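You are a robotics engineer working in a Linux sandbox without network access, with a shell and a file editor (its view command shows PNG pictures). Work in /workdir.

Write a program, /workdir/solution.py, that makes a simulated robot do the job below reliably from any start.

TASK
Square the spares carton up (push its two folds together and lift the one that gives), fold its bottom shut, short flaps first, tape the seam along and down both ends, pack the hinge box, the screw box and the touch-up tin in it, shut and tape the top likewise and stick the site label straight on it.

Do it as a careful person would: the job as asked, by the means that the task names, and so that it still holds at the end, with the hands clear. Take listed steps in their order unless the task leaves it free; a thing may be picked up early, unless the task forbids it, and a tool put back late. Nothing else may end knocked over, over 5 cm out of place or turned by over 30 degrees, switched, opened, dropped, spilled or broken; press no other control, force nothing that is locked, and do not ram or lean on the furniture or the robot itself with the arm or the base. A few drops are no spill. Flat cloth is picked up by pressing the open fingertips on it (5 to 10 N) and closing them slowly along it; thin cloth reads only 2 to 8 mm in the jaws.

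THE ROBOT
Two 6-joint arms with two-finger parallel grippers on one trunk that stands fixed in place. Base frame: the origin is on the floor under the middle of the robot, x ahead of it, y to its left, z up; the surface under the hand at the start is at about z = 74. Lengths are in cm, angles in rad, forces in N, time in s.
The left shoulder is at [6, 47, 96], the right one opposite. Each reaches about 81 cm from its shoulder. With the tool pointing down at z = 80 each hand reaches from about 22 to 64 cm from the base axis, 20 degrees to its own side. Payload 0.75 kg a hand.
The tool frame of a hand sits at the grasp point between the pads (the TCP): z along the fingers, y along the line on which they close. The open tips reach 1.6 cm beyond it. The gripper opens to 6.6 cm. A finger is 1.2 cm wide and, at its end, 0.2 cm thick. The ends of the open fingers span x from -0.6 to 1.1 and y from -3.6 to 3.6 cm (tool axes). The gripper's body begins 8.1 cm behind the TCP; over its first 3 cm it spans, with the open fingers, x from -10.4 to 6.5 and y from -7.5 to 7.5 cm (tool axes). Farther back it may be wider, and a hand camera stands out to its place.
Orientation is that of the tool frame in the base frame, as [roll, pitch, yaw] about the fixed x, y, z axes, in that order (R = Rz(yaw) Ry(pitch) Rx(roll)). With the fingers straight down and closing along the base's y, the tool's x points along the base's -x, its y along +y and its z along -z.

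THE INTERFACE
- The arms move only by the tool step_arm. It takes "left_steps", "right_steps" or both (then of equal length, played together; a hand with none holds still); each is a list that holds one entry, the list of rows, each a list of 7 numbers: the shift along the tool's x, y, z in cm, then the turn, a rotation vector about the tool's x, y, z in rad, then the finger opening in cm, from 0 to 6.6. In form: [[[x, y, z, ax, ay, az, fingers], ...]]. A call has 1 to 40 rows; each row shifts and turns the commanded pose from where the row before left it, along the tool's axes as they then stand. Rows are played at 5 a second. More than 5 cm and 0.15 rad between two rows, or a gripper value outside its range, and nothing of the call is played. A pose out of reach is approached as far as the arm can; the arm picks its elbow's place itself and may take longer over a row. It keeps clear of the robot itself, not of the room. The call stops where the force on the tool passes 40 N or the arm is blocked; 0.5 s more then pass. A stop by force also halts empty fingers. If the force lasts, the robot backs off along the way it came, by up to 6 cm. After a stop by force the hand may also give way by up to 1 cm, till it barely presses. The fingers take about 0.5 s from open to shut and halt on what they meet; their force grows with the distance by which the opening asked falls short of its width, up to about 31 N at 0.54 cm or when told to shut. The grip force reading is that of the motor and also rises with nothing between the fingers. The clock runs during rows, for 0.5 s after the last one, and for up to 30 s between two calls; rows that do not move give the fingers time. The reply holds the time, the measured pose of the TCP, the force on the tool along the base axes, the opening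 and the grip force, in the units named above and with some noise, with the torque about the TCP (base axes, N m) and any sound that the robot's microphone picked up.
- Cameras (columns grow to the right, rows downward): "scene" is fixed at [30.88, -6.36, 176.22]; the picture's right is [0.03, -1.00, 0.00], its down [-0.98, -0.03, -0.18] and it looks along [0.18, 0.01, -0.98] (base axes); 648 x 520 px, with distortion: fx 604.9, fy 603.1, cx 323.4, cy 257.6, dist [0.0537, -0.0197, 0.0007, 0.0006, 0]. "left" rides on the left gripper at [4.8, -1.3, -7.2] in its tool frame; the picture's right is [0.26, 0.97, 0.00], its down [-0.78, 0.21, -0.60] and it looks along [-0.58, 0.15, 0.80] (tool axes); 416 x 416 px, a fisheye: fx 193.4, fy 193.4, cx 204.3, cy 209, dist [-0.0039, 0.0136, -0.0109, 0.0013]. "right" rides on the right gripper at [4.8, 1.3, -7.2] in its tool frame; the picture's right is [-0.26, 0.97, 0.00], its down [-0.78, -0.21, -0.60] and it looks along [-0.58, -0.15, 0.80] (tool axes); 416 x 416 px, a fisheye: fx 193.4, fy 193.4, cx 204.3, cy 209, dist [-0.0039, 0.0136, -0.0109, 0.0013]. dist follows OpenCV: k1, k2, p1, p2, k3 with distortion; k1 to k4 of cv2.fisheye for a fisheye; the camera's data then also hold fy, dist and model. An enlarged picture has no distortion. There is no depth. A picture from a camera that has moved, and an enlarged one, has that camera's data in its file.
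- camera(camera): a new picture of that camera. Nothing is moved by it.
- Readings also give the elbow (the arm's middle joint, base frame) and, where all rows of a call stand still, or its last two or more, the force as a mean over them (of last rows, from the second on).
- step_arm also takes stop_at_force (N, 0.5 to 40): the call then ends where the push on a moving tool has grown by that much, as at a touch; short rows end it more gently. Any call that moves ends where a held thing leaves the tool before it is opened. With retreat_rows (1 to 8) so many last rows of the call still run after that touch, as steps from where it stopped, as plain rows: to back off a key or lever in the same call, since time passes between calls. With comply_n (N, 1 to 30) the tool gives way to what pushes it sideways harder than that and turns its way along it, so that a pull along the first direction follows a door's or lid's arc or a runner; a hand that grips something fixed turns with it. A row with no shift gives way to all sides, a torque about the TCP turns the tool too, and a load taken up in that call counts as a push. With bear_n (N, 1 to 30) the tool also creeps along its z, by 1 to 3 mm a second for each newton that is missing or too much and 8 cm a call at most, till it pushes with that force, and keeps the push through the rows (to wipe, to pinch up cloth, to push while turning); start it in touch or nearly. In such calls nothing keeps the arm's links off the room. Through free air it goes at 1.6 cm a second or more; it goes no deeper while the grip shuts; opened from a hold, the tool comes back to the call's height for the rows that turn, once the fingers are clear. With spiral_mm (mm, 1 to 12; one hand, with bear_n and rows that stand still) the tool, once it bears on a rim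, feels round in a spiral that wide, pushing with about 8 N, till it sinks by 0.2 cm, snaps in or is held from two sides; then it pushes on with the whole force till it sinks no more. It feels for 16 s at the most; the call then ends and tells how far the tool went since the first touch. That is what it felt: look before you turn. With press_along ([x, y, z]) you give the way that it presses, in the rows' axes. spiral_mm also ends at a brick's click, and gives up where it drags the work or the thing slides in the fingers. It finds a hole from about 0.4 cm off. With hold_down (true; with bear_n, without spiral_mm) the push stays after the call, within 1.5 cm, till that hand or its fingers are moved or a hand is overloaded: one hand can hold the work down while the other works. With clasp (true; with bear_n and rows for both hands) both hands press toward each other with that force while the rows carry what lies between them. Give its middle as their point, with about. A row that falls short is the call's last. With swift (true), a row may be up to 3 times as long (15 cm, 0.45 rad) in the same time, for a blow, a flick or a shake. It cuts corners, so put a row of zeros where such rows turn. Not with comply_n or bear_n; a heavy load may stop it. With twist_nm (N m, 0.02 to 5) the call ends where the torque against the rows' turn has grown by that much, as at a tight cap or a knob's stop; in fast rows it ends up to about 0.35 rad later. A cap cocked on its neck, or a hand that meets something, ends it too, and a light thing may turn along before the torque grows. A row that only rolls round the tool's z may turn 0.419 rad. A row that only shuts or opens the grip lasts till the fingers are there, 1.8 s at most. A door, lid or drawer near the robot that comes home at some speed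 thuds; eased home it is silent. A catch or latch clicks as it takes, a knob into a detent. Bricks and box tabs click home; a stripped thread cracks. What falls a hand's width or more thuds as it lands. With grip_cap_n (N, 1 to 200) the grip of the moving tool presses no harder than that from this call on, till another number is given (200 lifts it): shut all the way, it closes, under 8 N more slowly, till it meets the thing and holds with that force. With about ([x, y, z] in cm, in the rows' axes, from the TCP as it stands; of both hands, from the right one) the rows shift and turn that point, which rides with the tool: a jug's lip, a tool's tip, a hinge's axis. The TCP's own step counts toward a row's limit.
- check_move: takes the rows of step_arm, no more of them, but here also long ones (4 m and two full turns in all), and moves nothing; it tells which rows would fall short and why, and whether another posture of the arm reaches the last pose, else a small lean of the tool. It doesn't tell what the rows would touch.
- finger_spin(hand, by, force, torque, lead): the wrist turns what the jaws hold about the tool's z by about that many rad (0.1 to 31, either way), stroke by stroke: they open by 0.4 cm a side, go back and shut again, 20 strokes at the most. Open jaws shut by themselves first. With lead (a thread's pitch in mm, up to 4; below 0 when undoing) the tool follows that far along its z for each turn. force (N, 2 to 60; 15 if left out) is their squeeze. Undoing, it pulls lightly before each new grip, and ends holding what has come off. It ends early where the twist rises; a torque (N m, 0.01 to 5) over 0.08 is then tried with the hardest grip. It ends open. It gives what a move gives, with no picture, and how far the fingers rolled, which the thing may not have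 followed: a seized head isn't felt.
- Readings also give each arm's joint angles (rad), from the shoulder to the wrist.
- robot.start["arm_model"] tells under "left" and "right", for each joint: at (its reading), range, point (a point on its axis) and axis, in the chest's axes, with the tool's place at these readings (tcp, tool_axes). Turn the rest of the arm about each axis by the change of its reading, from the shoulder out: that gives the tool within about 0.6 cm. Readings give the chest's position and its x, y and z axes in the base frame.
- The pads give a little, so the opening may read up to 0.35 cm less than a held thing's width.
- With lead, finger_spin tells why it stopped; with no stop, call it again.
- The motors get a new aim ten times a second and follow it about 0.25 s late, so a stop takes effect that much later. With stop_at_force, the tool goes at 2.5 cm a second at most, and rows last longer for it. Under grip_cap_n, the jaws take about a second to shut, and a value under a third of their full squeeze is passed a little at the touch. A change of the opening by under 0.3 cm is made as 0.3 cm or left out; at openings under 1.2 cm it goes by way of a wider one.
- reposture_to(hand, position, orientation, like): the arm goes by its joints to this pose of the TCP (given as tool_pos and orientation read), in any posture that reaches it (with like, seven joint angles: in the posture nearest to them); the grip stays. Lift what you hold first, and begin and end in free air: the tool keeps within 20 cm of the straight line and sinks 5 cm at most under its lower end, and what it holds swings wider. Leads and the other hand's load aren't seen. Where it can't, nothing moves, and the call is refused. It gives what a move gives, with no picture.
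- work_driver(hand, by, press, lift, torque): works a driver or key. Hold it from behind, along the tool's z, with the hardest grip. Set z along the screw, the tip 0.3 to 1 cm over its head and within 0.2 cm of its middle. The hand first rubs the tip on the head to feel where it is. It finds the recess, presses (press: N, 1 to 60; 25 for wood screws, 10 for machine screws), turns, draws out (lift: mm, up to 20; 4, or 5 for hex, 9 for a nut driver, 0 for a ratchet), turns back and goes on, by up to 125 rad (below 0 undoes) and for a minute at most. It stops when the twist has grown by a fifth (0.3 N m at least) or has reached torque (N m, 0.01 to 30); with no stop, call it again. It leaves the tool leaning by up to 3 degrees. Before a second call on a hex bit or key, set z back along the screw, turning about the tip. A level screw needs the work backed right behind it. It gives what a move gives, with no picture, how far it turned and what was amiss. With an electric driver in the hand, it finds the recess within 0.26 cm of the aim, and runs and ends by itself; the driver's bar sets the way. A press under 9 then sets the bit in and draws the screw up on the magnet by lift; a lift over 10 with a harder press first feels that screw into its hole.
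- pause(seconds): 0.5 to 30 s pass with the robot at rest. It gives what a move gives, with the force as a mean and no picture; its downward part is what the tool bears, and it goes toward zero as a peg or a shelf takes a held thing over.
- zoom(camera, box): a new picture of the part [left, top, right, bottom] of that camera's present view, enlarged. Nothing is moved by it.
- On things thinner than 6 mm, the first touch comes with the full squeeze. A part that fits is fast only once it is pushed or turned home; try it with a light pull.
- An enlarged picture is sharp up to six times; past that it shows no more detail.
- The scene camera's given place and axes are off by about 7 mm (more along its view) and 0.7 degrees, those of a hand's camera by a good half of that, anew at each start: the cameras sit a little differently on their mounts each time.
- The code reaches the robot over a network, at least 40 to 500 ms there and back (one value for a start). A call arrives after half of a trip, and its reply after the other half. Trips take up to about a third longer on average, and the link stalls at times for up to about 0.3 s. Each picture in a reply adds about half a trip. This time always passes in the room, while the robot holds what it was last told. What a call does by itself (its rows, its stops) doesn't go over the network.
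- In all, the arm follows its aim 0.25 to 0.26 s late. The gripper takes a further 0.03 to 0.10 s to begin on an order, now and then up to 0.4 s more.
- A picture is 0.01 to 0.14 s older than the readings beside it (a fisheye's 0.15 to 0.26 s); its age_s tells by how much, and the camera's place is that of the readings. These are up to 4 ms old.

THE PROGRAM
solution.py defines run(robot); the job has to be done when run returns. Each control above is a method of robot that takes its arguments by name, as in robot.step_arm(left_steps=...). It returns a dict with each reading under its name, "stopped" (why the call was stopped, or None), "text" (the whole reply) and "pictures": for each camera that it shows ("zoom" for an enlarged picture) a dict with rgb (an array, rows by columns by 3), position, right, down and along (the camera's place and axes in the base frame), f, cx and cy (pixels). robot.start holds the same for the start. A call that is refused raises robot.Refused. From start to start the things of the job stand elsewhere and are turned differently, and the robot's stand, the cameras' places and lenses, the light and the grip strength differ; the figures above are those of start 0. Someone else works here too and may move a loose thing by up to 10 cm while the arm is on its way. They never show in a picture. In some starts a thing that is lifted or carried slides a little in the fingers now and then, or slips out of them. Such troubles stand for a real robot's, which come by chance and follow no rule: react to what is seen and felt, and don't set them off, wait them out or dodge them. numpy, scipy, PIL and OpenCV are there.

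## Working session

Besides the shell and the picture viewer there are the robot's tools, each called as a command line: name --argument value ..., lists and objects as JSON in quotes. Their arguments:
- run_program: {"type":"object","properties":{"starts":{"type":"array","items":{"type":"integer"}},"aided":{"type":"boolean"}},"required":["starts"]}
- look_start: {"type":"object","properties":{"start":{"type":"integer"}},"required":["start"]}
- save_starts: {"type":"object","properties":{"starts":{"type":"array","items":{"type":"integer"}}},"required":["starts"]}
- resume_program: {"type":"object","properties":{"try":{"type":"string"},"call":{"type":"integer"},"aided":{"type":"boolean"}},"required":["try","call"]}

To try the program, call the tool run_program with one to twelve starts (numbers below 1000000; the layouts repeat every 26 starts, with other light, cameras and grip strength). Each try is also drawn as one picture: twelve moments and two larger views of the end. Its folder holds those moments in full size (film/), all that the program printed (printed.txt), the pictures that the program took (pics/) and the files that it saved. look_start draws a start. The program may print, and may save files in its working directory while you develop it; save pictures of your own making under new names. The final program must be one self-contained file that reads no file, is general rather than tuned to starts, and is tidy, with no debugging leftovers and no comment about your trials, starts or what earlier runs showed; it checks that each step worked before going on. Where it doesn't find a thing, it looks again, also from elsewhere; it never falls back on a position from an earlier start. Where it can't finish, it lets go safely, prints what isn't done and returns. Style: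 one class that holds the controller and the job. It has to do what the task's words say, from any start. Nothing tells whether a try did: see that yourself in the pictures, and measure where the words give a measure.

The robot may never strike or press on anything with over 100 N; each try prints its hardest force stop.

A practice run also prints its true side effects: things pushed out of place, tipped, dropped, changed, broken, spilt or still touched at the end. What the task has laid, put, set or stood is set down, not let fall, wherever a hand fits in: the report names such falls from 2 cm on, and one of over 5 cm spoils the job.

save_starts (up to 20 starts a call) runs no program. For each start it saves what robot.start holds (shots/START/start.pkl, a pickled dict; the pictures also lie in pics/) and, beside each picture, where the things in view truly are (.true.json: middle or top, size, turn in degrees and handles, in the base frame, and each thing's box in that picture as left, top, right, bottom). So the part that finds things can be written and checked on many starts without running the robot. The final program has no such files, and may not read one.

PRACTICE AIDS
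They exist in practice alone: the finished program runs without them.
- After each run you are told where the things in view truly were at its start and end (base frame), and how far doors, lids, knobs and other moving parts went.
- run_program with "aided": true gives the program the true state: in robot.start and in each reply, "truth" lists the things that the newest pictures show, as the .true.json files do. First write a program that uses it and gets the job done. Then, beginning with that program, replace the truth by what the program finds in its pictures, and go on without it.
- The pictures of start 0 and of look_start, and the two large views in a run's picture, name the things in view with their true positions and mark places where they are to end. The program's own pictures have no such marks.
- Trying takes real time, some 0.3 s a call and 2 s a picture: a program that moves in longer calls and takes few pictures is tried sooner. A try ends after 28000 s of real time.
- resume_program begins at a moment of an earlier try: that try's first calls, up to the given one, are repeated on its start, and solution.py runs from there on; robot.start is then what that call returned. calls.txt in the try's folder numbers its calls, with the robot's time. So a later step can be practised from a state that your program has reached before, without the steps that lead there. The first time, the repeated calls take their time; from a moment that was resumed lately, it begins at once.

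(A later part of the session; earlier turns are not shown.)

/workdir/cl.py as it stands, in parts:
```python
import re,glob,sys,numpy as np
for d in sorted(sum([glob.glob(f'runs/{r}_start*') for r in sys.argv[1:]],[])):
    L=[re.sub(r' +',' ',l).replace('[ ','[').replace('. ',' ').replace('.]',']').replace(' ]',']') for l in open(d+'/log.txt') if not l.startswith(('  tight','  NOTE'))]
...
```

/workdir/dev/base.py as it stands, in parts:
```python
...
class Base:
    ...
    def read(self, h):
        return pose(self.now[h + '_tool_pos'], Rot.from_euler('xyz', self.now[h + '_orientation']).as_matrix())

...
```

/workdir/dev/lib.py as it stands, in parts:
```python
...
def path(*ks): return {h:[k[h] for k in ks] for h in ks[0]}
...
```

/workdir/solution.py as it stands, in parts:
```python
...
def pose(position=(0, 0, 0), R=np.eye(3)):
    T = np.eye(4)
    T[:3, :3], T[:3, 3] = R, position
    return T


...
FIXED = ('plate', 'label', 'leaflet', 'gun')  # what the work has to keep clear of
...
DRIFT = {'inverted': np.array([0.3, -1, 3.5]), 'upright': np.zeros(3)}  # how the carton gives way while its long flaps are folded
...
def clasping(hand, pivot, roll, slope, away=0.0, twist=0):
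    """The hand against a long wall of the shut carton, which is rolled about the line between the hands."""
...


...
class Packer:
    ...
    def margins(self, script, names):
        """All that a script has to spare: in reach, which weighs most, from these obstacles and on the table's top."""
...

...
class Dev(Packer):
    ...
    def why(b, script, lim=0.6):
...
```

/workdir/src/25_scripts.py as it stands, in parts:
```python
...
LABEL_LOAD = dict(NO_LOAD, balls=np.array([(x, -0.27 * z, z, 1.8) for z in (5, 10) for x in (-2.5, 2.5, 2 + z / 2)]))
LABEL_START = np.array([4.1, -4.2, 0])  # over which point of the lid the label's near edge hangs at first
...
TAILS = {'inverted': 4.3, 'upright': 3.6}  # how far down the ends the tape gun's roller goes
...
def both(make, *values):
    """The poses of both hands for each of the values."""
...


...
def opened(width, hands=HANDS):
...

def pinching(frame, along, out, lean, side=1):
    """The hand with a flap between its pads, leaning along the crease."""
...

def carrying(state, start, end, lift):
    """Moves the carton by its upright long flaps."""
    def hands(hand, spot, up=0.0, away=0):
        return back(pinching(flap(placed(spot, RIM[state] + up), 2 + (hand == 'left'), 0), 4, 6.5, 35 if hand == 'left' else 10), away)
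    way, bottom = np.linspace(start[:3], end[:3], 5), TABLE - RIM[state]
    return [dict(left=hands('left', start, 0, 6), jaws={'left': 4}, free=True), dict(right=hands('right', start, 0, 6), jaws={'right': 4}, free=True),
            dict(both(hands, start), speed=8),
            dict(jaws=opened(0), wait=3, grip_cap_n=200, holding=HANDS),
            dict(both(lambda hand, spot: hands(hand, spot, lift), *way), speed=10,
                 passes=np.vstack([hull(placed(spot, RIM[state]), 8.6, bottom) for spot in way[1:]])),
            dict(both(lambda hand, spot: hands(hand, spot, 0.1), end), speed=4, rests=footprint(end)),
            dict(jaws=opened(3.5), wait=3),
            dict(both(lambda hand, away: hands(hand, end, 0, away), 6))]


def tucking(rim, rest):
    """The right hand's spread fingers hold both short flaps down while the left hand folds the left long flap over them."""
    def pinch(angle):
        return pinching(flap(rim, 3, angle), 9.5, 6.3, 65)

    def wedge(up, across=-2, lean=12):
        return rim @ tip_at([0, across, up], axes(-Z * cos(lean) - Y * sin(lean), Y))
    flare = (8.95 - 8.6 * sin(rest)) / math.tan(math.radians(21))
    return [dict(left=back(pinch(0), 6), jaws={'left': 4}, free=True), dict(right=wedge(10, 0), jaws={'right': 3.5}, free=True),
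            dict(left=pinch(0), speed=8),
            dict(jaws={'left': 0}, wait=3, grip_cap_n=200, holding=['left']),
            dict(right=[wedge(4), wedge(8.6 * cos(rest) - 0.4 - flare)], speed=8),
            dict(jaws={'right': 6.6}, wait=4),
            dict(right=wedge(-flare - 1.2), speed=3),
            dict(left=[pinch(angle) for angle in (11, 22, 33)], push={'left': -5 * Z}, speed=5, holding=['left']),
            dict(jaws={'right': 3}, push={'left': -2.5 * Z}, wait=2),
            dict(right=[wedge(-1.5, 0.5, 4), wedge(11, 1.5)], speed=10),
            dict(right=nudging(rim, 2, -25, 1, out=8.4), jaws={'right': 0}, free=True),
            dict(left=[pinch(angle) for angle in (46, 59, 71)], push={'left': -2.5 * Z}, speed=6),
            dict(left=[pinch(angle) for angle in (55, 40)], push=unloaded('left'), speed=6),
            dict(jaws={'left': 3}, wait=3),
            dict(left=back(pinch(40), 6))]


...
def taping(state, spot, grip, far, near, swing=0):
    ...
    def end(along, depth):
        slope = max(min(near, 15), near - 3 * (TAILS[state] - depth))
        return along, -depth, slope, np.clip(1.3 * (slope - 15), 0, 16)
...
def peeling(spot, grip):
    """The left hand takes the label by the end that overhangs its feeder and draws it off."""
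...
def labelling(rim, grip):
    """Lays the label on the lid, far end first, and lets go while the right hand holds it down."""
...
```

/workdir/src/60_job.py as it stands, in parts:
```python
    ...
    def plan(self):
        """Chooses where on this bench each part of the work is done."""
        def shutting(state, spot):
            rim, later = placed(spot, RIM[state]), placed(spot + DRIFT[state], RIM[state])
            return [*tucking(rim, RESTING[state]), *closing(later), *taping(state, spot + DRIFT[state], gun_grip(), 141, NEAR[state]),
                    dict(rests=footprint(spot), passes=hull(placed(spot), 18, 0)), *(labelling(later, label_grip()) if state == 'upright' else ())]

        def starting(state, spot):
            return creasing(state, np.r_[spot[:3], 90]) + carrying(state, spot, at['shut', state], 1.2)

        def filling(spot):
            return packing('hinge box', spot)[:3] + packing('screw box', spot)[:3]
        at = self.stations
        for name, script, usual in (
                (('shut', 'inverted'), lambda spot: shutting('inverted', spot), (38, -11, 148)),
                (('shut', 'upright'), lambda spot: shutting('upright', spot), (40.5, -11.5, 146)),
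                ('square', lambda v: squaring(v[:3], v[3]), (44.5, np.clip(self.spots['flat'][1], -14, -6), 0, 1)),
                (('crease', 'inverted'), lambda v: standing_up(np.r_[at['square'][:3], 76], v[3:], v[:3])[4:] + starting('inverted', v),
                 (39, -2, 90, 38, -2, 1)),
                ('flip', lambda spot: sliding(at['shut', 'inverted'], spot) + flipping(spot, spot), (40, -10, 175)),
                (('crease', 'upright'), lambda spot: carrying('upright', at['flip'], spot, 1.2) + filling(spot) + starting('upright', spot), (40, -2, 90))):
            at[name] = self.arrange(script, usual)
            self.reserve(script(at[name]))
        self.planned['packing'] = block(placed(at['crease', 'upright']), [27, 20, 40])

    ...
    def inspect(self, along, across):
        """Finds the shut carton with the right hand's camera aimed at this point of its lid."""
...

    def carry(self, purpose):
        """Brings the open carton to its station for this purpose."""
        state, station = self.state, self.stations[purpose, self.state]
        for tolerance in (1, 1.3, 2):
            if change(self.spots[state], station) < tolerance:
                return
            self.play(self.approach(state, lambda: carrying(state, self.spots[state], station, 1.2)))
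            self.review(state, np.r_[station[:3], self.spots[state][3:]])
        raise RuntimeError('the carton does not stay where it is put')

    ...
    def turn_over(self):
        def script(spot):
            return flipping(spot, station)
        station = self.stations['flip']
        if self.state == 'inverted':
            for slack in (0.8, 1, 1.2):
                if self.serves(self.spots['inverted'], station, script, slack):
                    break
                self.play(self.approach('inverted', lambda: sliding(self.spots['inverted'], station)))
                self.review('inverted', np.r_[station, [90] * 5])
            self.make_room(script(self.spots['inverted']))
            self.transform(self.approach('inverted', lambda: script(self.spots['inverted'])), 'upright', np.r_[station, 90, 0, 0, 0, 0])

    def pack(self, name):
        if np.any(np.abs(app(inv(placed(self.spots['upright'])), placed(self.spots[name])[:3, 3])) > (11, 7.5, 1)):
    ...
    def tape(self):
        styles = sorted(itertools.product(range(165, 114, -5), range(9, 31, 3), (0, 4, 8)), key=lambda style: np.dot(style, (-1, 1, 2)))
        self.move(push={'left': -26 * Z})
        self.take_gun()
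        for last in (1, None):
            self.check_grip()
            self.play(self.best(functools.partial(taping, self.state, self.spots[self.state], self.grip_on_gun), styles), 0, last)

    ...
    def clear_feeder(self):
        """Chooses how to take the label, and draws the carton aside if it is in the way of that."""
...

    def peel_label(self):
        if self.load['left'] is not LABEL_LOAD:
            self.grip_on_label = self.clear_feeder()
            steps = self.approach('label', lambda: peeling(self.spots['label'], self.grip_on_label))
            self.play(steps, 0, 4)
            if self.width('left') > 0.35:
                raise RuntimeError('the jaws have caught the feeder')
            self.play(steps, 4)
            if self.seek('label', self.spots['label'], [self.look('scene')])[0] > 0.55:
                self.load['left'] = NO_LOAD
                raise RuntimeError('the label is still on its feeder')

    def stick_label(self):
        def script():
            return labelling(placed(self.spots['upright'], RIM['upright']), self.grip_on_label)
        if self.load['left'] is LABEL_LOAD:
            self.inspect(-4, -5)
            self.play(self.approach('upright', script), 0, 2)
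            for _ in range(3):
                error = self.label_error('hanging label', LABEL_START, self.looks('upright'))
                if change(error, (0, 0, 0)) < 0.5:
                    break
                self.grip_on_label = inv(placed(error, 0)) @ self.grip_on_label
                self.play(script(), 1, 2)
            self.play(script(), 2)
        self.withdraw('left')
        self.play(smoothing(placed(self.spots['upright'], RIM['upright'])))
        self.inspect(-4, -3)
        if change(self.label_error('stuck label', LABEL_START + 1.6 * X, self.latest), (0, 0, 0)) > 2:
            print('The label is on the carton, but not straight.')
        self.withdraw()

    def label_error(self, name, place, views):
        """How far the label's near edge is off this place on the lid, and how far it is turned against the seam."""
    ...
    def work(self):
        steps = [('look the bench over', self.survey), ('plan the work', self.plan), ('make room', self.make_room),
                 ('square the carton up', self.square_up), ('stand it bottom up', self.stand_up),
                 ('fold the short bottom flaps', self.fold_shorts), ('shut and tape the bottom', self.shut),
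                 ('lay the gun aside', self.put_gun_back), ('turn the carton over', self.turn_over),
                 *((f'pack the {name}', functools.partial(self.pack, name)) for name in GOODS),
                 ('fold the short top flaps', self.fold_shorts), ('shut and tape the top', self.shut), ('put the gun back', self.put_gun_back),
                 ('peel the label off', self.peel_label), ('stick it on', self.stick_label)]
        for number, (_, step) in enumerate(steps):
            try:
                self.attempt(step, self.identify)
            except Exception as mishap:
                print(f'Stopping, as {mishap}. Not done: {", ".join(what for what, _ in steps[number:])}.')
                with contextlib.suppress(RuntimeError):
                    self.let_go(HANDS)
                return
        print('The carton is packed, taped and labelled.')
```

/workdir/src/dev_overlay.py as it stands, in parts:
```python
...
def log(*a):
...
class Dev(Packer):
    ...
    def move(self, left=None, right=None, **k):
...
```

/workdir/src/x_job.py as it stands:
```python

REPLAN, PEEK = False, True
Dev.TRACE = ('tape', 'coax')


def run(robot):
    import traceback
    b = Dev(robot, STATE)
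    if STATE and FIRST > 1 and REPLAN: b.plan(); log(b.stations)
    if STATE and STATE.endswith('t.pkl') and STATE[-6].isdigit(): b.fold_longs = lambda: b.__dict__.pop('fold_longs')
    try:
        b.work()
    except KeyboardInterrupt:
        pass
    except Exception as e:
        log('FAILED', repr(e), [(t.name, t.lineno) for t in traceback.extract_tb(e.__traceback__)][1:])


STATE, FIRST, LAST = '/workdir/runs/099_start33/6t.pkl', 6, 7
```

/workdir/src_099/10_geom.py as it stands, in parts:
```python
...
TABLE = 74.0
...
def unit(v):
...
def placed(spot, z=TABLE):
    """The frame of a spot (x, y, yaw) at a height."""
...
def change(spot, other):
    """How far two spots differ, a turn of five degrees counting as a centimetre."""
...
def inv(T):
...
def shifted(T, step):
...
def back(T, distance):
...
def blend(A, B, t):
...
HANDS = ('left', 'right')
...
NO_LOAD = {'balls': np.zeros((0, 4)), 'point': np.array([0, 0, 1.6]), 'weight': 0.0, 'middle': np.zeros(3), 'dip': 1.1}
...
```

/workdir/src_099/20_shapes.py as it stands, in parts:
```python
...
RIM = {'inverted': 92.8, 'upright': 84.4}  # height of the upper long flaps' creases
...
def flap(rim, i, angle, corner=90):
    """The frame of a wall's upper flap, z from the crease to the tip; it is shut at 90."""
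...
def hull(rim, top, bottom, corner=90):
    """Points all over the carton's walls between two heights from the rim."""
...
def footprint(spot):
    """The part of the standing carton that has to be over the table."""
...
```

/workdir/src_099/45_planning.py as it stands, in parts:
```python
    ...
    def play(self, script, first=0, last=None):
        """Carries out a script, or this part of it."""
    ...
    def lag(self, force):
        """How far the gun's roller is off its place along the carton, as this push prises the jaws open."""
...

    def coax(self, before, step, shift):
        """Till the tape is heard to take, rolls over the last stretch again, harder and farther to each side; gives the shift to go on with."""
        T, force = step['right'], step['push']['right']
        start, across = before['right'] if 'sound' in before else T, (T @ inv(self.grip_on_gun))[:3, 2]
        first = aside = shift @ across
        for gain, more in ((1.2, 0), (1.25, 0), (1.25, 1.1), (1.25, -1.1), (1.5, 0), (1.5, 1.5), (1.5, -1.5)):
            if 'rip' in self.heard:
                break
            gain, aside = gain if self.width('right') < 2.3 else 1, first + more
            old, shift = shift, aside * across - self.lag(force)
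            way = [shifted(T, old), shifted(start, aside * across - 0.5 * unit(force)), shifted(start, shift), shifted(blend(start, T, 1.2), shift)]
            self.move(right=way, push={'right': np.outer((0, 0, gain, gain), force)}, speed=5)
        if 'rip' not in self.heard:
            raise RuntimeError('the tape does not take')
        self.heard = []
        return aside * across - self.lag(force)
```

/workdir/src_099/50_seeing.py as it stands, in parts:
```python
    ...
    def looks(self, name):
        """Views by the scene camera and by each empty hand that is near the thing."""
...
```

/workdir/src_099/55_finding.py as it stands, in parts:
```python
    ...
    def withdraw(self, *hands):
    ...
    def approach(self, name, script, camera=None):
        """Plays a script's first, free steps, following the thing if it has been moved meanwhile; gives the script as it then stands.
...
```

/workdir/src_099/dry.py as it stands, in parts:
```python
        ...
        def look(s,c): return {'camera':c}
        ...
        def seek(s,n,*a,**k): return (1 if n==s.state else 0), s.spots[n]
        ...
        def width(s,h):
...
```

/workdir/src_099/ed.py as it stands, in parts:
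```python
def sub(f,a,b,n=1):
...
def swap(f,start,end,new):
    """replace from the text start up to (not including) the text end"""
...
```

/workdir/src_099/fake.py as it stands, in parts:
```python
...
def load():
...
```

```bash
cd /workdir/src && cat dev_overlay.py st.sh dryall.sh ed.py mk.py; cat ../sum.sh ../c.sh
```

```text
# ================================================================ development overlay
import os, pickle, sys, time
np.set_printoptions(precision=2, suppress=True, linewidth=220)


def log(*a):
    with open('log.txt', 'a') as f:
        print(*a, file=f)


class Dev(Packer):
    TRACE = ()
    share = []

    def __init__(self, robot, state=None):
        self.calls, self.things, self.stage = 0, {}, ''
        if state:
            self.robot = robot
            self.__dict__.update(pickle.load(open(state, 'rb'))); self.errors['known'] = np.zeros(6); self.heard = []
            self.load = {h: NO_LOAD if not len(l['balls']) else l if l['weight'] else LABEL_LOAD for h, l in self.load.items()}
            self.__dict__.setdefault('planned', {}); self.__dict__.setdefault('rest', dict.fromkeys(HANDS, REST)); self.obstacles.update(STAND)
            self.latest = []; self.__dict__.setdefault('random', np.random.default_rng(0)); self.__dict__.setdefault('possible', ()); self.__dict__.setdefault('in_hand', None); self.__dict__.setdefault('state', [n for n in CARTON if n in self.spots][-1])
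        else:
            super().__init__(robot)
            self.truths(robot.start)
        self.number = -1

    def save(self, name):
        d = {k: v for k, v in self.__dict__.items() if k not in ('robot', 'script', 'latest')}
        d['now'] = {k: v for k, v in self.now.items() if k != 'pictures'}
        pickle.dump(d, open(name + '.pkl', 'wb'))
        log(f'== {name} call {self.calls} t {self.now["time"]:.0f}')

    def truths(self, r):
        for t in r.get('truth', []):
            self.things[t['name'].replace('spares carton ', '')] = dict(t, call=self.calls)

    def where(self):
        f, out = sys._getframe(2), []
        while f:
            if f.f_code.co_name not in ('call', 'move', 'travel', 'grip', 'relax', 'where', 'run', 'look', 'looks', '<listcomp>', 'wrapped', 'play', 'approach', 'withdraw', '<module>', '<lambda>') and 'solution' in f.f_code.co_filename:
                out.append(f'{f.f_code.co_name}:{f.f_lineno}')
            f = f.f_back
        return out[0] if out else ''

    def call(self, name, **k):
        self.calls += 1
        r = super().call(name, **k)
        self.truths(r)
        if name in ('camera', 'zoom'):
            for cam, p in r['pictures'].items():
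                os.makedirs('dump', exist_ok=True)
                pickle.dump(dict(pic=p, src=k['camera'], now={a: v for a, v in self.now.items() if a != 'pictures'}, things=self.things, errors=self.errors,
                                 grey=self.grey, spots=self.spots, where=self.where(), calls=self.calls), open(f'dump/{self.calls:04d}_{k["camera"]}.pkl', 'wb'))
        else:
            extra = [l for l in r['text'].split('\n') if l and not l.startswith(('left_', 'right_', 'time', 'chest', 'left joints', 'right joints', 'stops so far'))]
            if extra:
                log('  NOTE', self.calls, ' | '.join(extra)[:230])
        return r

    def play(self, script, first=0, last=None):
        w = self.why(script)
        if w and w != self.__dict__.get('script'): log('  tight', self.where(), w)
        self.script = w
        super().play(script, first, last)

    def report(self, e):
        import traceback
        log('TROUBLE', e, [(t.name, t.lineno) for t in traceback.extract_tb(e.__traceback__) if t.name not in ('attempt', 'move', 'play')])
        self.call('camera', camera='scene'); self.angles()
        self.mishaps = self.__dict__.get('mishaps', []) + [(self.number, str(e)[:30])]
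        if self.mishaps.count(self.mishaps[-1]) > 2: log('FAILED repeatedly'); raise KeyboardInterrupt

    def confirm(self, colour, points, complaint):
        maps, weights = self.overhead(self.latest, np.array([points]), [colour])
        log('  confirm', colour, ''.join('-' if w < .3 else str(min(9, int(m * 10))) for m, w in zip(maps[colour][0], weights.sum(axis=0)[0])))
        super().confirm(colour, points, complaint)

    def seam(self, view, rim):
        r = super().seam(view, rim); log('  seam', view['camera'], np.round(r, 2)); return r

    def label_error(self, name, place, views):
        self.share = []
        try: e = super().label_error(name, place, views)
        finally: log('  label shares', np.round([s[name] for s in self.share], 2))
        t, c = self.things.get('site label'), self.things.get('inside')
        log('  label', name, e.round(1), 'true yaw', t and c and round(wrap(t['yaw'] + 90 - c['yaw'], 180), 1))
        return e

    def attempt(self, step, check, hands=HANDS, tries=5):
        name = '_'.join([step.func.__name__, step.args[0].split()[0]]) if hasattr(step, 'func') else step.__name__
        if hands != HANDS:
            self.save(f'{self.number}t')
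            return super().attempt(step, check, hands, tries)
        self.number += 1
        if self.number < FIRST: return
        if self.number >= LAST: raise KeyboardInterrupt
        import resource; log(f'#### {self.number} {name} t={self.now["time"]:.0f} cpu={time.process_time():.0f} mem={resource.getrusage(resource.RUSAGE_SELF).ru_maxrss // 1024}')
        try: super().attempt(step, check, hands, tries)
        except Exception as e:
            self.report(e); log('FAILED', name); raise
        self.angles(); self.save(str(self.number + 1))
        if name == 'plan': log(self.edges, self.stations)
        if name == 'put_gun_back' and PEEK: self.peek(self.state)

    def why(b, script, lim=0.6):
        out = {}
        def put(k, v):
            if v < lim: out[k] = min(out.get(k, 9), round(float(v), 1))
        post, _, _ = b.trace(script)
        for h in HANDS:
            q = None; jaw = b.jaw[h]; load = b.load[h]
            for n, st in enumerate(script):
                jaw = st.get('jaws', {}).get(h, jaw); ps = st.get(h, [])
                for T in [ps] if isinstance(ps, np.ndarray) else ps:
                    load = st.get('load', load); T = inv(footing(h, b.errors[h])) @ T
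                    if st.get('free') or q is None:
                        q = post[n] if st.get('free') else b.q[h]; sg = np.sign(q[4])
                    q, r = ik_near(h, T, q); put(f'{h[0]}{n}reach', r + .3); put(f'{h[0]}{n}strength', strength(h, q, load['weight'])); m = q - b.errors[h][:6]; d = np.minimum(m - LIMITS[:, 0], LIMITS[:, 1] - m)
                    put(f'{h[0]}{n}j{d.argmin()+1}', 25 * d.min()); put(f'{h[0]}{n}sing', 4.3 * min(sg * q[4], sg * m[4]))
                    B = b.balls(h, q, jaw, load)
                    for o in FIXED:
                        if o in b.obstacles and not (o == 'gun' and any('load' in s and s['load']['weight'] > 3 for s in script)) and not (o == 'label' and any(s.get('load') is LABEL_LOAD for s in script)): g = gaps(B, b.obstacles[o]); put(f'{h[0]}{n}{o}#{g.argmin()}', g.min() + lim)
        for n, st in enumerate(script):
            if 'passes' in st:
                for o in (*FIXED, *GOODS):
                    if o in b.obstacles: put(f'c{n}{o}', gap(np.column_stack([st['passes'], 0 * st['passes'][:, 0]]), b.obstacles[o]) + lim)
            if 'rests' in st: put(f'rest{n}', st['rests'][:, 0].min() - b.edges[0] + 3.5 + lim)
        return ' '.join(f'{k}={v if k[-1] in "hg" or k[-2] == "j" else round(v - lim, 1)}' for k, v in out.items())

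    def move(self, left=None, right=None, **k):
        try:
            super().move(left, right, **k)
        finally:
            out = [f'[{self.calls}] {self.where()}']
            for h, g in zip(HANDS, (left, right)):
                if g is not None or h in (k.get('jaws') or {}) or h in (k.get('push') or {}):
                    M = self.tool(h)
                    out.append(f"{h[0].upper()} p{M[:3, 3].round(1)} e{(M[:3, 3] - self.aim(h)[:3, 3]).round(1)} F{np.round(self.now[h + '_force'])} w{self.width(h)}")
            if self.load['right']['weight'] > 3 and right is not None:
                st = 'upright' if 'upright' in self.spots else 'inverted'; K = inv(placed(self.spots[st], RIM[st]))
                G = K @ self.tool('right') @ inv(self.grip_on_gun)
                out.append(f"roller {app(G, ROLLER).round(1)} aim {app(K @ self.aim('right') @ inv(self.grip_on_gun), ROLLER).round(1)} s{math.degrees(math.atan2(-G[2, 0], -G[0, 0])):.0f}")
            log(*out)
            with open('fric.txt', 'a') as f:
                for h, g in zip(HANDS, (left, right)):
                    if g is not None:
                        m = self.motors(h); print(h[0], self.where().split(':')[0], self.calls, round(norm(self.push[h]), 1), self.load[h]['weight'], k.get('speed', 18), *m.round(3), *self.trail[h].round(2), *(1000 * (m - ik_near(h, self.sent[h], m)[0])).round(1), file=f)
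        if self.where().split(':')[0] in self.TRACE:
            if self.load['right']['weight'] > 3: right is not None and self.true_roller()
            else: self.call('camera', camera='scene'); self.angles()

    def true_spot(self, name):
        T = self.things
        if name in RIM and 'inside' in T:
            t = T['inside']; f = 'bottom' if name == 'inverted' else 'top'
            return np.array([*t['top'][:2], self.spots[name][2] + wrap(t['yaw'] - self.spots[name][2], 180), T['left wall']['now']]
                            + [T.get(f'{w} {f} flap', {}).get('now', np.nan) for w in ('left', 'right', 'front', 'back')])
        k, dy = {'flat': ('spares carton', 90), 'lying': ('spares carton', 90), 'hinge box': ('hinge box', 0), 'screw box': ('screw box', 90), 'tin': ('touch-up tin', 0),
                 'gun': ('red tape gun', 0), 'label': ('site label', 90)}.get(name, (None, 0))
        if k in T:
            return np.array([*T[k]['centre'][:2], wrap(T[k]['yaw'] + dy)] + ([T['left wall']['now']] if name == 'lying' else []), float)

    def fit(self, views, spots, reaches, calibrate=False):
        r = super().fit(views, spots, reaches, calibrate)
        if not isinstance(self.share, list): self.share = []
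        self.share.append(r[1])
        return r

    def find(self, name, views, *a, **k):
        self.share = []
        ok = super().find(name, views, *a, **k); t = self.true_spot(name)
        log(f'  find {name} {"" if ok else "FAILED"} share {np.round([s[name] for s in self.share], 2)} {self.spots[name].round(1)} true {None if t is None else t.round(1)}')
        return ok

    def identify(self):
        self.share = []
        state = super().identify(); t = self.true_spot(state)
        log('  identify', state, [(k, round(v, 2)) for s in self.share for k, v in s.items()], self.spots[state].round(1), 'true', None if t is None else t.round(1))
        return state

    def stage_(self, name, *a):
        log(f'#### {name} {a} t={self.now["time"]:.0f} cpu={time.process_time():.0f}')
        getattr(self, name)(*a)
        self.angles(); self.save('_'.join([name, *[x.split()[0] for x in a if isinstance(x, str)]]))

    def snap(self, size=56):
        p = self.robot.start['pictures']['scene'] if 'scene0' not in self.__dict__ else self.scene0
        t = self.things['inside']['top']
        d = np.array([t[0], t[1], 86]) - p['position']; z = d @ p['along']
        u, v, r = p['cx'] + p['f'] * (d @ p['right']) / z, p['cy'] + p['f'] * (d @ p['down']) / z, size / 2 * p['f'] / z
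        self.call('zoom', camera='scene', box=[int(b) for b in (max(0, u - r * 1.24), max(0, v - r), min(647, u + r * 1.24), min(519, v + r))])
        self.angles()

    def angles(self):
        ab = lambda n: ''.join(w[0] for w in n.split())
        new = {n: t for n, t in self.things.items() if t['call'] == self.calls}
        s = ' '.join(f"{ab(n)}={t['now']:.0f}" for n, t in sorted(new.items(), key=lambda x: x[0].split()[::-1]) if 'now' in t)
        for n, t in new.items():
            if n in ('spares carton', 'inside'):
                s += f" | {n[:6]} {t.get('centre', t.get('top'))} y{t.get('yaw')} t{t.get('tilt')}"
        log('       T', s)


    def check_grip(self):
        self.share = []
        super().check_grip(); G = inv(self.grip_on_gun @ inv(gun_grip()))
        log('  slip', np.round([s['slip'] for s in self.share], 2), 'roller', app(G, ROLLER) - ROLLER, 'swing', round(math.degrees(math.atan2(G[0, 2], G[0, 0])), 1))
        if 'red tape gun' in self.things: self.gun_truth()

    def gun_truth(self):
        g = self.things['red tape gun']; G = inv(self.tool('right') @ inv(self.grip_on_gun))
        a, h = app(G, np.add(g['centre'], [.45, .45, 0])), app(G, np.add(g['handles'][0], [.45, .45, 0]))
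        log(f"  gun in hand (age {self.calls - g['call']}): centre {(a - [0, 0, 2.9]).round(1)} handle {(h - [-9.3, -1.7, 2.9]).round(1)} pivot {math.degrees(math.atan2((h - a)[2], (a - h)[0])):.1f}")

    def true_roller(self):
        self.call('camera', camera='scene'); g = self.things['red tape gun']; t = self.true_spot(self.state)
        c, h = np.array(g['centre']), np.array(g['handles'][0]); x = unit(c - h); z = (self.tool('right') @ inv(self.grip_on_gun))[:3, 2]
        R = axes(z - x * (z @ x), x) @ Rz(-math.degrees(math.atan2(1.7, 9.3))); G = inv(placed(t, RIM[self.state])) @ pose(c, R)
        log(f"     TRUE roller {app(G, ROLLER - [0, 0, 2.9]).round(1)} s{math.degrees(math.atan2(-G[2, 0], -G[0, 0])):.0f} carton {t[:4]} age {self.calls - g['call']}")

    def peek(self, state):
        K = placed(self.spots[state], RIM[state])
        for hand, T in (('left', pose(app(K, [23, -3, 6]), Rz(-35) @ DOWN)), ('right', pose(app(K, [-23, 3, 5]), Ry(-35) @ Rz(150) @ DOWN))):
            try: self.travel(hand, T, 6.6); self.look(hand); self.withdraw(hand)
            except RuntimeError as e: log('peek', e)
#!/bin/bash
# st.sh RUN_DIR|- STATE_NAME FIRST LAST : build the dev program resuming from a saved state
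cd /workdir/src; s=None; [ "$1" != - ] && s="'/workdir/runs/$1/$2.pkl'" && grep "^== $2 " ../runs/$1/log.txt
sed -i "s|^STATE, FIRST, LAST = .*|STATE, FIRST, LAST = $s, $3, $4|" x_job.py; python3 mk.py x_job.py
#!/bin/bash
cd /workdir/src; export OMP_NUM_THREADS=1; a=(); b=(); n=0
for i in ${@:-$(seq 0 25)}; do ((n++%2)) && b+=($i) || a+=($i); done
timeout 560 python3 dry.py ${a[@]} >/tmp/o1 2>&1 & timeout 560 python3 dry.py ${b[@]} >/tmp/o2 2>&1; wait
cat /tmp/o1 /tmp/o2 | awk '/^[0-9]+ [0-9]+ s cpu/{h=$1; n++; next} {if(h!=""){printf "\n%s:",h; h=""}; printf "%s",$0} END{print "\n" n " run"}' | sed -e 's/  */ /g' -e 's/tight //g' -e 's/:[0-9][0-9]* / /g' | cut -c1-${W:-300}
def sub(f,a,b,n=1):
    f='/workdir/src/'+f; s=open(f).read(); assert s.count(a)>=1,(f,a)
    if n==1: assert s.count(a)==1,(f,a,s.count(a))
    open(f,'w').write(s.replace(a,b))
def swap(f,start,end,new):
    """replace from the text start up to (not including) the text end"""
    f='/workdir/src/'+f; s=open(f).read(); i=s.index(start); j=s.index(end,i+1) if end else len(s); open(f,'w').write(s[:i]+new+s[j:])
"""mk.py [x_file]: no argument builds the final program; with one, the development build."""
import sys,glob,os
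os.chdir(os.path.dirname(os.path.abspath(__file__)))
fs=sorted(glob.glob('[1-8]*.py'))+(['dev_overlay.py',sys.argv[1]] if len(sys.argv)>1 else ['90_run.py'])
src=''.join(open(f).read() for f in fs)
compile(src,'solution.py','exec'); open('/workdir/solution.py','w').write(src)
#!/bin/bash
# sum.sh RUN [pattern] : troubles per start
for d in /workdir/runs/$1_start*; do echo "=== $(basename $d) $(grep -c . $d/log.txt) lines, $(grep '^####' $d/log.txt | tail -1)"
awk '/^####/{st=$2" "$3} /TROUBLE|FAILED/{print NR": ["st"] "$0}' $d/log.txt | sed -e "s/(the readings are from after the stop); the commanded pose is now the measured one//" -e "s/a move ended early: //" -e "s/the force on the tool passed its limit at//" -e "s/[()']//g" -e "s/TROUBLE//" | cut -c1-${W:-190} | head -${N:-8}; done
#!/bin/bash
# c.sh RUN_START FROM,TO [width]: compact log
sed -n $2p /workdir/runs/${1/_/_start}/log.txt | sed -e 's/  */ /g' -e 's/\[ /[/g' -e 's/\.\([] ]\)/\1/g' -e 's/ \]/]/g' -e 's/:[0-9]* / /' | cut -c1-${3:-170}; echo
```

```bash
cd /workdir; cat > cx.py <<'E'
"""cx.py RUN...: coax moves per taping (aim positions)"""
import sys,glob,re,itertools
for r in sys.argv[1:]:
  for d in sorted(glob.glob(f'runs/{r}_start*')):
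    try: L=open(d+'/log.txt').read().split('\n')
    except: continue
    out=[];st=''
    for l in L:
        if l.startswith('####'): st=l.split()[1]
        m=re.search(r'coax.* w([\d.]+) roller .* aim \[(.*)\] s(-?\d+)',l)
        if m: a=[float(x) for x in m[2].split()]; out.append((st,f'{a[0]:.0f}/{a[2]:.0f}',m[1]))
        if 'TROUBLE the tape' in l: out.append((st,'FAIL',''))
    print(d[5:].replace('start',''),' '.join(f'{k[0]}:{k[1]}x{len(g)}({max(x[2] for x in g)})' for k,g in ((k,list(g)) for k,g in itertools.groupby(out,key=lambda x:x[:2]))))
E
python3 cx.py 097 098 099; grep -n "turn_over" runs/099_start71/log.txt | head -3; grep -A1 "^#### 1 " runs/099_start71/log.txt | head -1; grep "'flip'" runs/099_start*/log.txt | sed -e 's/array//g' -e 's/  */ /g' | cut -c1-400
```

```text
097_38 6:-1/1x7(2.18) 6:2/1x1(2.18) 6:FAILx1()
097_52 6:2/1x4(2.17) 6:FAILx1() 6:12/1x1(2.2) 6:14/-2x2(2.2)
097_57 13:12/1x1(2.17)
097_68 7:FAILx3()
097_71 6:-14/0x2(2.38) 6:-8/1x1(2.19) 6:-2/1x1(2.19) 6:6/1x1(2.24) 7:FAILx3()
097_73 6:-8/1x1(2.18) 6:4/1x1(2.18) 6:6/1x1(2.18) 6:8/1x1(2.18) 13:-11/1x1(2.18)
097_75 
097_89 6:-8/1x1(2.19) 7:FAILx3()
098_28 6:12/1x1(2.18)
098_38 
098_41 
098_52 6:-8/1x1(2.17) 6:12/1x1(2.17)
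098_60 13:-14/-2x1(2.33) 13:-11/1x3(2.2) 13:12/1x1(2.2)
098_71 
098_73 13:-14/0x7(2.23) 13:FAILx1()
098_75 
099_27 6:-11/1x7(2.18) 6:FAILx1() 6:-14/0x1(2.32) 6:-11/1x7(2.24) 6:FAILx1() 6:-14/-4x7(2.34) 6:FAILx1()
099_33 6:-14/-2x2(2.39) 6:-14/-1x3(2.39) 6:-14/-2x1(2.39) 6:-14/-1x1(2.39) 6:FAILx1() 6:-14/-2x7(2.43) 6:FAILx1() 6:-14/-1x7(2.47) 6:FAILx1()
099_36 6:-14/0x3(2.33) 6:8/1x1(2.18) 6:10/1x1(2.23)
099_38 
099_39 
099_40 13:-14/-2x1(2.27) 13:-14/0x7(2.32) 13:FAILx1()
099_71 6:-14/-1x7(2.4) 6:FAILx1() 6:-14/-1x1(2.35) 6:-14/0x1(2.38) 6:14/-3x3(2.48)
099_75 
338:#### 8 turn_over t=858 cpu=52 mem=219
339:[341] turn_over:1950 L p[47.1  4.2 87.8] e[ 0.5  0.1 -0.2] F[-6.  4.  1.] w5.45
340:[342] turn_over:1950 R p[ 37.4 -22.7  87.4] e[ 0.3 -0.3 -0.3] F[ 2. -0.  3.] w5.48
#### 1 plan t=117 cpu=7 mem=219
runs/099_start27/log.txt:(np.float64(26.0), np.float64(49.75)) {('shut', 'inverted'): ([ 40.76, -7.48, 144.81]), ('shut', 'upright'): ([ 43.72, -11.07, 144.31]), 'square': ([44.62, -1.08, -3.88, 6.65]), ('crease', 'inverted'): ([39., -2., 90., 38., -2., 1.]), 'flip': ([ 39.81, -8.69, 174.08]), ('crease', 'upright'): ([39.86, -1.8 , 89.88])}
runs/099_start33/log.txt:(np.float64(25.25), np.float64(44.75)) {('shut', 'inverted'): ([ 38.89, -5.74, 147.82]), ('shut', 'upright'): ([ 43.84, -10.66, 144.37]), 'square': ([ 44.33, -11.22, -3.99, 3.47]), ('crease', 'inverted'): ([39. , -2. , 90.66, 37.11, -2. , 1.56]), 'flip': ([ 39.28, -10.33, 175.75]), ('crease', 'upright'): ([39.23, -1.87, 90.37])}
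runs/099_start36/log.txt:(np.float64(25.5), np.float64(45.25)) {('shut', 'inverted'): ([ 42.76, -5.87, 140.51]), ('shut', 'upright'): ([ 43.46, -9.95, 144.25]), 'square': ([43.99, -9.97, -1.24, 4.54]), ('crease', 'inverted'): ([39. , -2. , 90.65, 37.1 , -2.06, 1.57]), 'flip': ([ 39.32, -10.13, 175.66]), ('crease', 'upright'): ([39.21, -1.88, 90.39])}
runs/099_start38/log.txt:(np.float64(35.0), np.float64(39.25)) {('shut', 'inverted'): ([ 42.1 , -9.02, 143.27]), ('shut', 'upright'): ([ 42.18, -11.42, 147.75]), 'square': ([ 45.07, -16.36, -2.12, 5.43]), ('crease', 'inverted'): ([39. , -2. , 89.76, 37.95, -1.95, 0.98]), 'flip': ([ 41.3, -10. , 175.4]), ('crease', 'upright'): ([39.8 , -1.69, 89.82])}
runs/099_start39/log.txt:(np.float64(35.75), np.float64(49.5)) {('shut', 'inverted'): ([ 42.64, -8.76, 142.32]), ('shut', 'upright'): ([ 43.49, -11.37, 145.62]), 'square': ([43.96, -7.71, -0.34, 3.95]), ('crease', 'inverted'): ([39., -2., 90., 38., -2., 1.]), 'flip': ([ 42.02, -10. , 175.78]), ('crease', 'upright'): ([39.83, -1.75, 89.85])}
runs/099_start40/log.txt:(np.float64(25.75), np.float64(44.75)) {('shut', 'inverted'): ([ 39.39, -12.25, 149.59]), ('shut', 'upright'): ([ 44.06, -9.76, 143.93]), 'square': ([44.04, -9.98, -1.09, 4.72]), ('crease', 'inverted'): ([39. , -2. , 90.36, 37.56, -2. , 1.44]), 'flip': ([ 39.5 , -10.06, 175.33]), ('crease', 'upright'): ([39.51, -1.9 , 90.12])}
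runs/099_start71/log.txt:(np.float64(20.75), np.float64(40.0)) {('shut', 'inverted'): ([ 42.45, -8.53, 142.33]), ('shut', 'upright'): ([ 40.94, -13.93, 145.4 ]), 'square': ([ 44.33, -13.08, 11.47, 8.56]), ('crease', 'inverted'): ([ 36.36, -5.55, 87.95, 29.81, -10.51, -2.48]), 'flip': ([ 36.74, -10.43, 178.61]), ('crease', 'upright'): ([36.1 , -2.51, 92.76])}
runs/099_start75/log.txt:(np.float64(25.25), np.float64(30.5)) {('shut', 'inverted'): ([ 42.14, -10.33, 143.04]), ('shut', 'upright'): ([ 43.98, -10.9 , 143.87]), 'square': ([ 43.2 , -17.24, 0.15, 7.93]), ('crease', 'inverted'): ([ 39.62, -5.6 , 93.76, 35.22, -16.38, -2.19]), 'flip': ([ 36.93, -10.81, 174.83]), ('crease', 'upright'): ([38.07, -2.95, 91.58])}
```

```bash
cd /workdir/src; cat > /tmp/e.py <<'E'
from ed import *
sub('25_scripts.py', "slope = max(min(near, 15), near - 3 * (TAILS[state] - depth))", "slope = near - 3.2 * (TAILS[state] - depth)")
sub('60_job.py', "range(9, 31, 3)", "range(0, 31, 3)")
swap('45_planning.py', "    def coax(", None, '''    def coax(self, before, step, shift):
        """Till the tape is heard to take, rolls over the last stretch again, harder and farther to each side; gives the shift to go on with.

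        On an end of the carton, jaws that are prised open let the roller sag: on the way up it has to go farther, on the way down it is ahead.
        """
        def sag():
            return 14 * max(0, self.width('right') - 2.2) * (force[2] == 0)

        def taken():
            return 'rip' in self.heard or sag() > (start - T)[2, 3] > 1
        T, force = step['right'], step['push']['right']
        start, across = before['right'] if 'sound' in before else T, (T @ inv(self.grip_on_gun))[:3, 2]
        first = aside = shift @ across
        for gain, more in ((1.2, 0), (1.25, 0), (1.25, 1.1), (1.25, -1.1), (1.5, 0), (1.5, 1.5), (1.5, -1.5)):
            if taken():
                break
            gain, aside = gain if self.width('right') < 2.3 else 1, first + more
            old, shift = shift, aside * across - self.lag(force)
            way = [shifted(T, old), shifted(start, aside * across - 0.5 * unit(force)), shifted(start, shift), shifted(blend(start, T, 1.2), shift + sag() * Z)]
            self.move(right=way, push={'right': np.outer((0, 0, gain, gain), force)}, speed=5)
        if not taken():
            raise RuntimeError('the tape does not take')
        self.heard = []
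        return aside * across - self.lag(force)
''')
swap('25_scripts.py', "def carrying(", "def tucking(", '''def carrying(state, start, end, splay=0):
    """Moves the carton by its upright long flaps, which are first bent outward by the splay."""
    def hands(hand, spot, up=0.0, away=0, angle=0):
        return back(pinching(flap(placed(spot, RIM[state] + up), 2 + (hand == 'left'), angle), 4, 6.5, 35 if hand == 'left' else 10), away)
    way, bottom = np.linspace(start[:3], end[:3], 5), TABLE - RIM[state]
    return [dict(left=hands('left', start, 0, 6), jaws={'left': 4}, free=True), dict(right=hands('right', start, 0, 6), jaws={'right': 4}, free=True),
            dict(both(hands, start), speed=8),
            dict(jaws=opened(0), wait=3, grip_cap_n=200, holding=HANDS),
            dict(both(lambda hand, angle: hands(hand, start, angle=angle), -splay, 0), speed=8),
            dict(both(lambda hand, spot: hands(hand, spot, 1.2), *way), speed=10,
                 passes=np.vstack([hull(placed(spot, RIM[state]), 8.6, bottom) for spot in way[1:]])),
            dict(both(lambda hand, spot: hands(hand, spot, 0.1), end), speed=4, rests=footprint(end)),
            dict(jaws=opened(3.5), wait=3),
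            dict(both(lambda hand, away: hands(hand, end, 0, away), 6))]


''')
sub('60_job.py', "carrying(state, spot, at['shut', state], 1.2)", "carrying(state, spot, at['shut', state])")
sub('60_job.py', "carrying('upright', at['flip'], spot, 1.2)", "carrying('upright', at['flip'], spot)")
sub('60_job.py', "carrying(state, self.spots[state], station, 1.2)", "carrying(state, self.spots[state], station, splay)")
sub('60_job.py', "def carry(self, purpose):", "def carry(self, purpose, splay=0):")
sub('60_job.py', """'upright', np.r_[station, 90, 0, 0, 0, 0])
""", """'upright', np.r_[station, 90, 0, 0, 0, 0])
        self.carry('crease', splay=18)  # a long flap that leans in would lock the short ones
""")
swap('60_job.py', "    def peel_label(", "        self.withdraw('left')\n        self.play(smoothing", '''    def peel_label(self):
        self.load['left'] = NO_LOAD
        self.grip_on_label = self.clear_feeder()
        steps = self.approach('label', lambda: peeling(self.spots['label'], self.grip_on_label))
        self.play(steps, 0, 4)
        if self.width('left') > 0.35:
            raise RuntimeError('the jaws have caught the feeder')
        self.play(steps, 4)

    def lay_label(self):
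        """Hangs the label over the lid, sets it straight and lays it down."""
        def script():
            return labelling(placed(self.spots['upright'], RIM['upright']), self.grip_on_label)
        self.inspect(-4, -5)
        self.play(self.approach('upright', script), 0, 2)
        for _ in range(3):
            error = self.label_error('hanging label', LABEL_START, self.looks('upright'))
            if change(error, (0, 0, 0)) < 0.5:
                break
            self.grip_on_label = inv(placed(error, 0)) @ self.grip_on_label
            self.play(script(), 1, 2)
        self.play(script(), 2)

    def stick_label(self):
        if self.grip_on_label is None or self.seek('label', self.spots['label'], [self.look('scene')])[0] > 0.55:
            self.peel_label()
        if self.load['left'] is LABEL_LOAD:
            self.lay_label()
''')
sub('60_job.py', "('peel the label off', self.peel_label), ('stick it on', self.stick_label)]", "('stick the label on', self.stick_label)]")
sub('x_job.py', "Dev.TRACE = ('tape', 'coax')", "Dev.TRACE = ()")
E
PYTHONPATH=. python3 /tmp/e.py; ./st.sh - - 0 99; cd ..; ./c.sh 099_71 338,375 200; cat src/dry.py
```

```text
#### 8 turn_over t=858 cpu=52 mem=219
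[341] turn_over L p[47.1 4.2 87.8] e[0.5 0.1 -0.2] F[-6 4 1] w5.45
[342] turn_over R p[37.4 -22.7 87.4] e[0.3 -0.3 -0.3] F[2 -0 3] w5.48
 find inverted share [0.79 0.79] [42.2 -9.2 141.7 88.4 90 90 90 90] true [41.6 -9 142 88.7 90 90 90.2 90.3]
[346] turn_over L p[33.1 0.5 87.8] e[0.1 0.6 -0.3] F[2 -3 -4] w5.45 R p[40.5 -21 88] e[0.1 0.1 0.3] F[-4 -2 1] w5.48
[347] turn_over L p[33.4 3.2 88.1] e[0.4 0.3 -0] F[4 -5 -2] w5.45 R p[40.2 -23.7 88.3] e[-0.2 0.3 0.6] F[4 1 -3] w5.48
[348] review L p[30.7 42.5 110.8] e[-0.4 0.2 -0.2] F[4 -2 2] w5.45
[349] review R p[31 -41.8 111.5] e[-0.3 0.1 0.2] F[0 -0 -3] w5.48
 find inverted share [0.22 0.74] [41.5 -10.3 178.4 89.7 90 90 90 90] true [40.7 -10.2 178 88.7 90 90 90.2 90.3]
[352] turn_over L p[38.2 3.1 87.9] e[0.4 -0 -0.2] F[-4 4 1] w5.45
[353] turn_over R p[45.2 -23.9 87.4] e[0.1 0.1 -0.3] F[-0 -0 2] w5.48
 find inverted share [0.9] [41.4 -10.2 178.8 88.5 90 90 90 90] true [40.7 -10.2 178 88.7 90 90 90.2 90.3]
[357] turn_over L p[32.9 0.2 88.2] e[-0 0.3 0.1] F[4 -5 -2] w5.45 R p[40.6 -21.2 87.9] e[0.1 -0.1 0.1] F[-5 -1 1] w5.48
[358] turn_over L p[33.5 3.1 88.4] e[0.4 0.1 0.3] F[6 -5 -3] w5.45 R p[40.3 -24.2 88.1] e[-0.1 -0.1 0.4] F[4 1 -3] w5.48
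[359] review L p[31.1 42.3 111] e[0 0 0] F[4 -2 2] w5.45
[360] review R p[31 -42.4 111.1] e[-0.3 -0.4 -0.2] F[0 1 -2] w5.48
 find inverted share [0.24 0.73] [41.5 -10.5 179.1 89.9 90 90 90 90] true [40.7 -10.4 179 88.7 90 90 90.2 90.2]
[363] turn_over L p[37.8 2.8 88.2] e[0.1 -0 0.1] F[-3 4 1] w5.45
[364] turn_over R p[45.5 -24.1 87.8] e[0.2 0.1 0.1] F[-0 -0 1] w5.48
 find inverted share [0.91] [41.4 -10.4 179.3 88.4 90 90 90 90] true [40.7 -10.4 179 88.7 90 90 90.2 90.2]
[368] turn_over L p[33.1 0.4 88.1] e[0.1 0.4 0] F[3 -3 -3] w5.45 R p[40.6 -21 87.8] e[0.1 0 0.1] F[-4 -1 1] w5.48
[369] turn_over L p[33.5 3.2 88.2] e[0.5 0.2 0.1] F[4 -5 -3] w5.45 R p[40.4 -24 88.1] e[0 0 0.4] F[4 1 -3] w5.48
[370] review L p[31.1 42.5 110.5] e[0 0.3 -0.5] F[5 -0 2] w5.45
[371] review R p[31.3 -42 111.5] e[-0 0 0.2] F[0 -1 -3] w5.48
 find inverted share [0.23 0.7] [41.4 -10.4 179.2 89.8 90 90 90 90] true [40.6 -10.3 179 88.7 90 90 90.2 90.2]
 tight turn_over l0label#9=-0.5 l2label#10=-0.2
[374] turn_over L p[42 2.6 87.4] e[0.3 -0 1] F[-7 7 12] w5.45
[375] turn_over R p[42.4 -38.2 123.1] e[-0.1 -0.2 -0.3] F[4 1 2] w5.48
[377] turn_over R p[41.2 -23.6 86] e[0.1 -0.1 -0.4] F[-4 -1 2] w5.48
 find inverted share [0.73 0.73] [41.4 -10.4 179.2 89.7 90 90 90 90] true [40.6 -10.3 179 88.7 90 90 90.2 90.2]
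 NOTE 381 stopped in row 3 (left hand) the force on the tool passed its limit at 40 N (the readings are from after the stop); the commanded pose is now the measured one
[381] transform L p[43.2 1.7 87.8] e[0 0 0] F[2 -2 2] w5.45 R p[41.1 -21.8 85.9] e[0 0 0] F[-0 0 -0] w5.48
TROUBLE a move ended early stopped in row 3 (left hand): the force on the tool passed its limit at 40 N (the readings are from after the stop); the commanded pose is now the measured one [('turn_over'
 T bbf=90 fbf=90 lbf=90 rbf=90 btf=0 ftf=0 bw=91 lw=89 rw=89 | spares [40.5, -18.9, 87.6] y-1.0 t90 | inside [40.6, -10.3, 92.1] y-1.0 tNone
[383] let_go L p[43.2 1.8 87.7] e[-0 0 -0] F[-3 2 4] w5.45 R p[41.1 -21.9 85.9] e[0.1 -0 -0] F[-2 -1 2] w5.48
[384] let_go L p[43.2 1.8 87.7] e[-0 0 -0] F[-3 3 4] w6.45 R p[41.2 -21.8 85.9] e[0.1 -0 -0] F[-3 -0 3] w6.48
[385] let_go L p[43.2 4.9 91.2] e[-0.1 0.2 0.3] F[6 -2 -5] w6.45
[386] let_go L p[31 42.8 110.8] e[-0.1 0.6 -0.2] F[4 -0 2] w6.45

"""Whole job on a stand-in robot with perception stubbed: python3 dry.py LAYOUTS (uses ../solution.py dev build)."""
import sys,os,pickle,time,traceback,numpy as np
sys.path.insert(0,'/workdir/src'); import fake
LAY=pickle.load(open('/workdir/layouts.pkl','rb'))
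src=compile(open('/workdir/solution.py').read(),'solution.py','exec')
for i in map(int,sys.argv[1:]):
    os.makedirs(f'/tmp/dry/{i}',exist_ok=True); os.chdir(f'/tmp/dry/{i}')
    if os.path.exists('log.txt'): os.remove('log.txt')
    G={'__name__':'solution'}; exec(src,G); Dev=G['Dev']; G['STIFFNESS']=G['STIFFNESS']*1e4; G['TRAIL_UP']=G['TRAIL_UP']*0; G['TRAIL_DOWN']=G['TRAIL_DOWN']*0
    class Dry(Dev):
        def survey(s):
            sp,(f,l)=LAY[i]
            f=20.7 if i in (16,19) else 35.7 if i in (12,13,24) else 30.7 if i in (0,20,25) else 25.7
            if i==1: l=48
            s.edges=(f,l)
            for n,v in sp.items(): s.note(n,v)
            s.withdraw()
        def check_grip(s): pass
        def look(s,c): return {'camera':c}
        def seam(s,*a): return (0,0,0)
        def find(s,n,*a,**k): s.note(n,s.spots[n]); return True
        def seek(s,n,*a,**k): return (1 if n==s.state else 0), s.spots[n]
        def call(s,name,**k):
            r=Dev.call(s,name,**k); s.heard+=['rip','snap']; return r
        def width(s,h):
            if s.jaw[h]>0: return s.jaw[h]
            f=sys._getframe(1)
            if f.f_code.co_name=='check_width': return G['GOODS'][f.f_locals['name']][1]
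            return 2.2 if f.f_code.co_name=='take_gun' or s.load[h]['weight'] else 0.25
        def confirm(s,*a): pass
        def taped(s,*a): return True
        def shows(s,*a): return 0
        def label_error(s,*a): return np.zeros(3)
    if os.path.exists('/workdir/src/dry_extra.py'): exec(open('/workdir/src/dry_extra.py').read())
    G['Dev']=Dry; G['STATE'],G['FIRST'],G['LAST'],G['PEEK']=None,0,99,False; G['print']=lambda *a,**k: print(*a,**k) if k else None
    f=fake.Fake(G,pickle.load(open(f'/workdir/shots/{i}/start.pkl','rb'))); t=time.time()
    G['run'](f)
    bad=[l.strip()[:230] for l in open('log.txt') if l.startswith(('FAILED','TROUBLE','  tight'))]
    bad=list(dict.fromkeys(bad))
    print(i,round(f.t),'s cpu',round(time.time()-t),*['\n    '+x for x in bad],flush=True)
```

```bash
cd /workdir; cat > /tmp/t.py <<'E'
import sys; sys.path.insert(0,'/workdir')
import solution as S
from solution import *
def sl(start,end,al,ar,sl_,sr,rollmax=25):
    def hands(hand, spot, away=0):
        pivot = placed(spot, RIM['inverted'] - 6) @ pose((al if hand=='left' else ar) * X)
        return clasping(hand, pivot, *((np.clip(180 - spot[2], 0, rollmax), sl_) if hand == 'left' else (0, sr)), away)
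    way = np.linspace(start[:3], end[:3], 3)
    return [dict(left=hands('left', start, 3), jaws={'left': 5.5}, free=True), dict(right=hands('right', start, 3), jaws={'right': 5.5}, free=True),
            dict(both(hands, *way), speed=5),
            dict(both(lambda hand, away: hands(hand, end, away), 3))]
B=[S.Dev(None,f'/tmp/dry/{i}/8.pkl') for i in range(26)]
for v in ((4,-4,55,35),(4,4,55,35),(4,4,45,35),(4,4,45,20),(4,2,55,30),(2,2,50,30),(4,4,35,35),(6,4,45,35),(6,6,40,35)):
    r=[]
    for b in B:
        s=sl(b.stations['shut','inverted']+DRIFT['inverted'],b.stations['flip'],*v); r.append(b.margins(s,FIXED).min())
    i=int(np.argmin(r)); b=B[i]
    print(v,np.sort(r)[[0,1,2,5,12]].round(1),i,b.why(sl(b.stations['shut','inverted']+DRIFT['inverted'],b.stations['flip'],*v)))
E
python3 /tmp/t.py
```

```text
(4, -4, 55, 35) [4.  5.2 5.4 5.7 6. ] 19 
(4, 4, 55, 35) [-1.2  0.4  1.3  2.1  2.3] 19 
(4, 4, 45, 35) [-1.2  0.4  1.3  2.1  2.3] 19 
(4, 4, 45, 20) [-5.9 -4.9 -4.4 -0.3  0.4] 19 r1j4=-0.2 r2j4=-0.4
(4, 2, 55, 30) [2.6 2.7 2.7 2.7 2.7] 23 
(2, 2, 50, 30) [2.6 2.7 2.7 2.7 2.7] 23 
(4, 4, 35, 35) [-1.2  0.4  1.3  2.1  2.3] 19 
(6, 4, 45, 35) [-1.2  0.4  1.3  2.1  2.3] 19 
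(6, 6, 40, 35) [-88.5 -87.8 -85.8  -4.5  -4.5] 8 r1j6=-1.9 r2j6=-21.0 r3j6=-20.3
```

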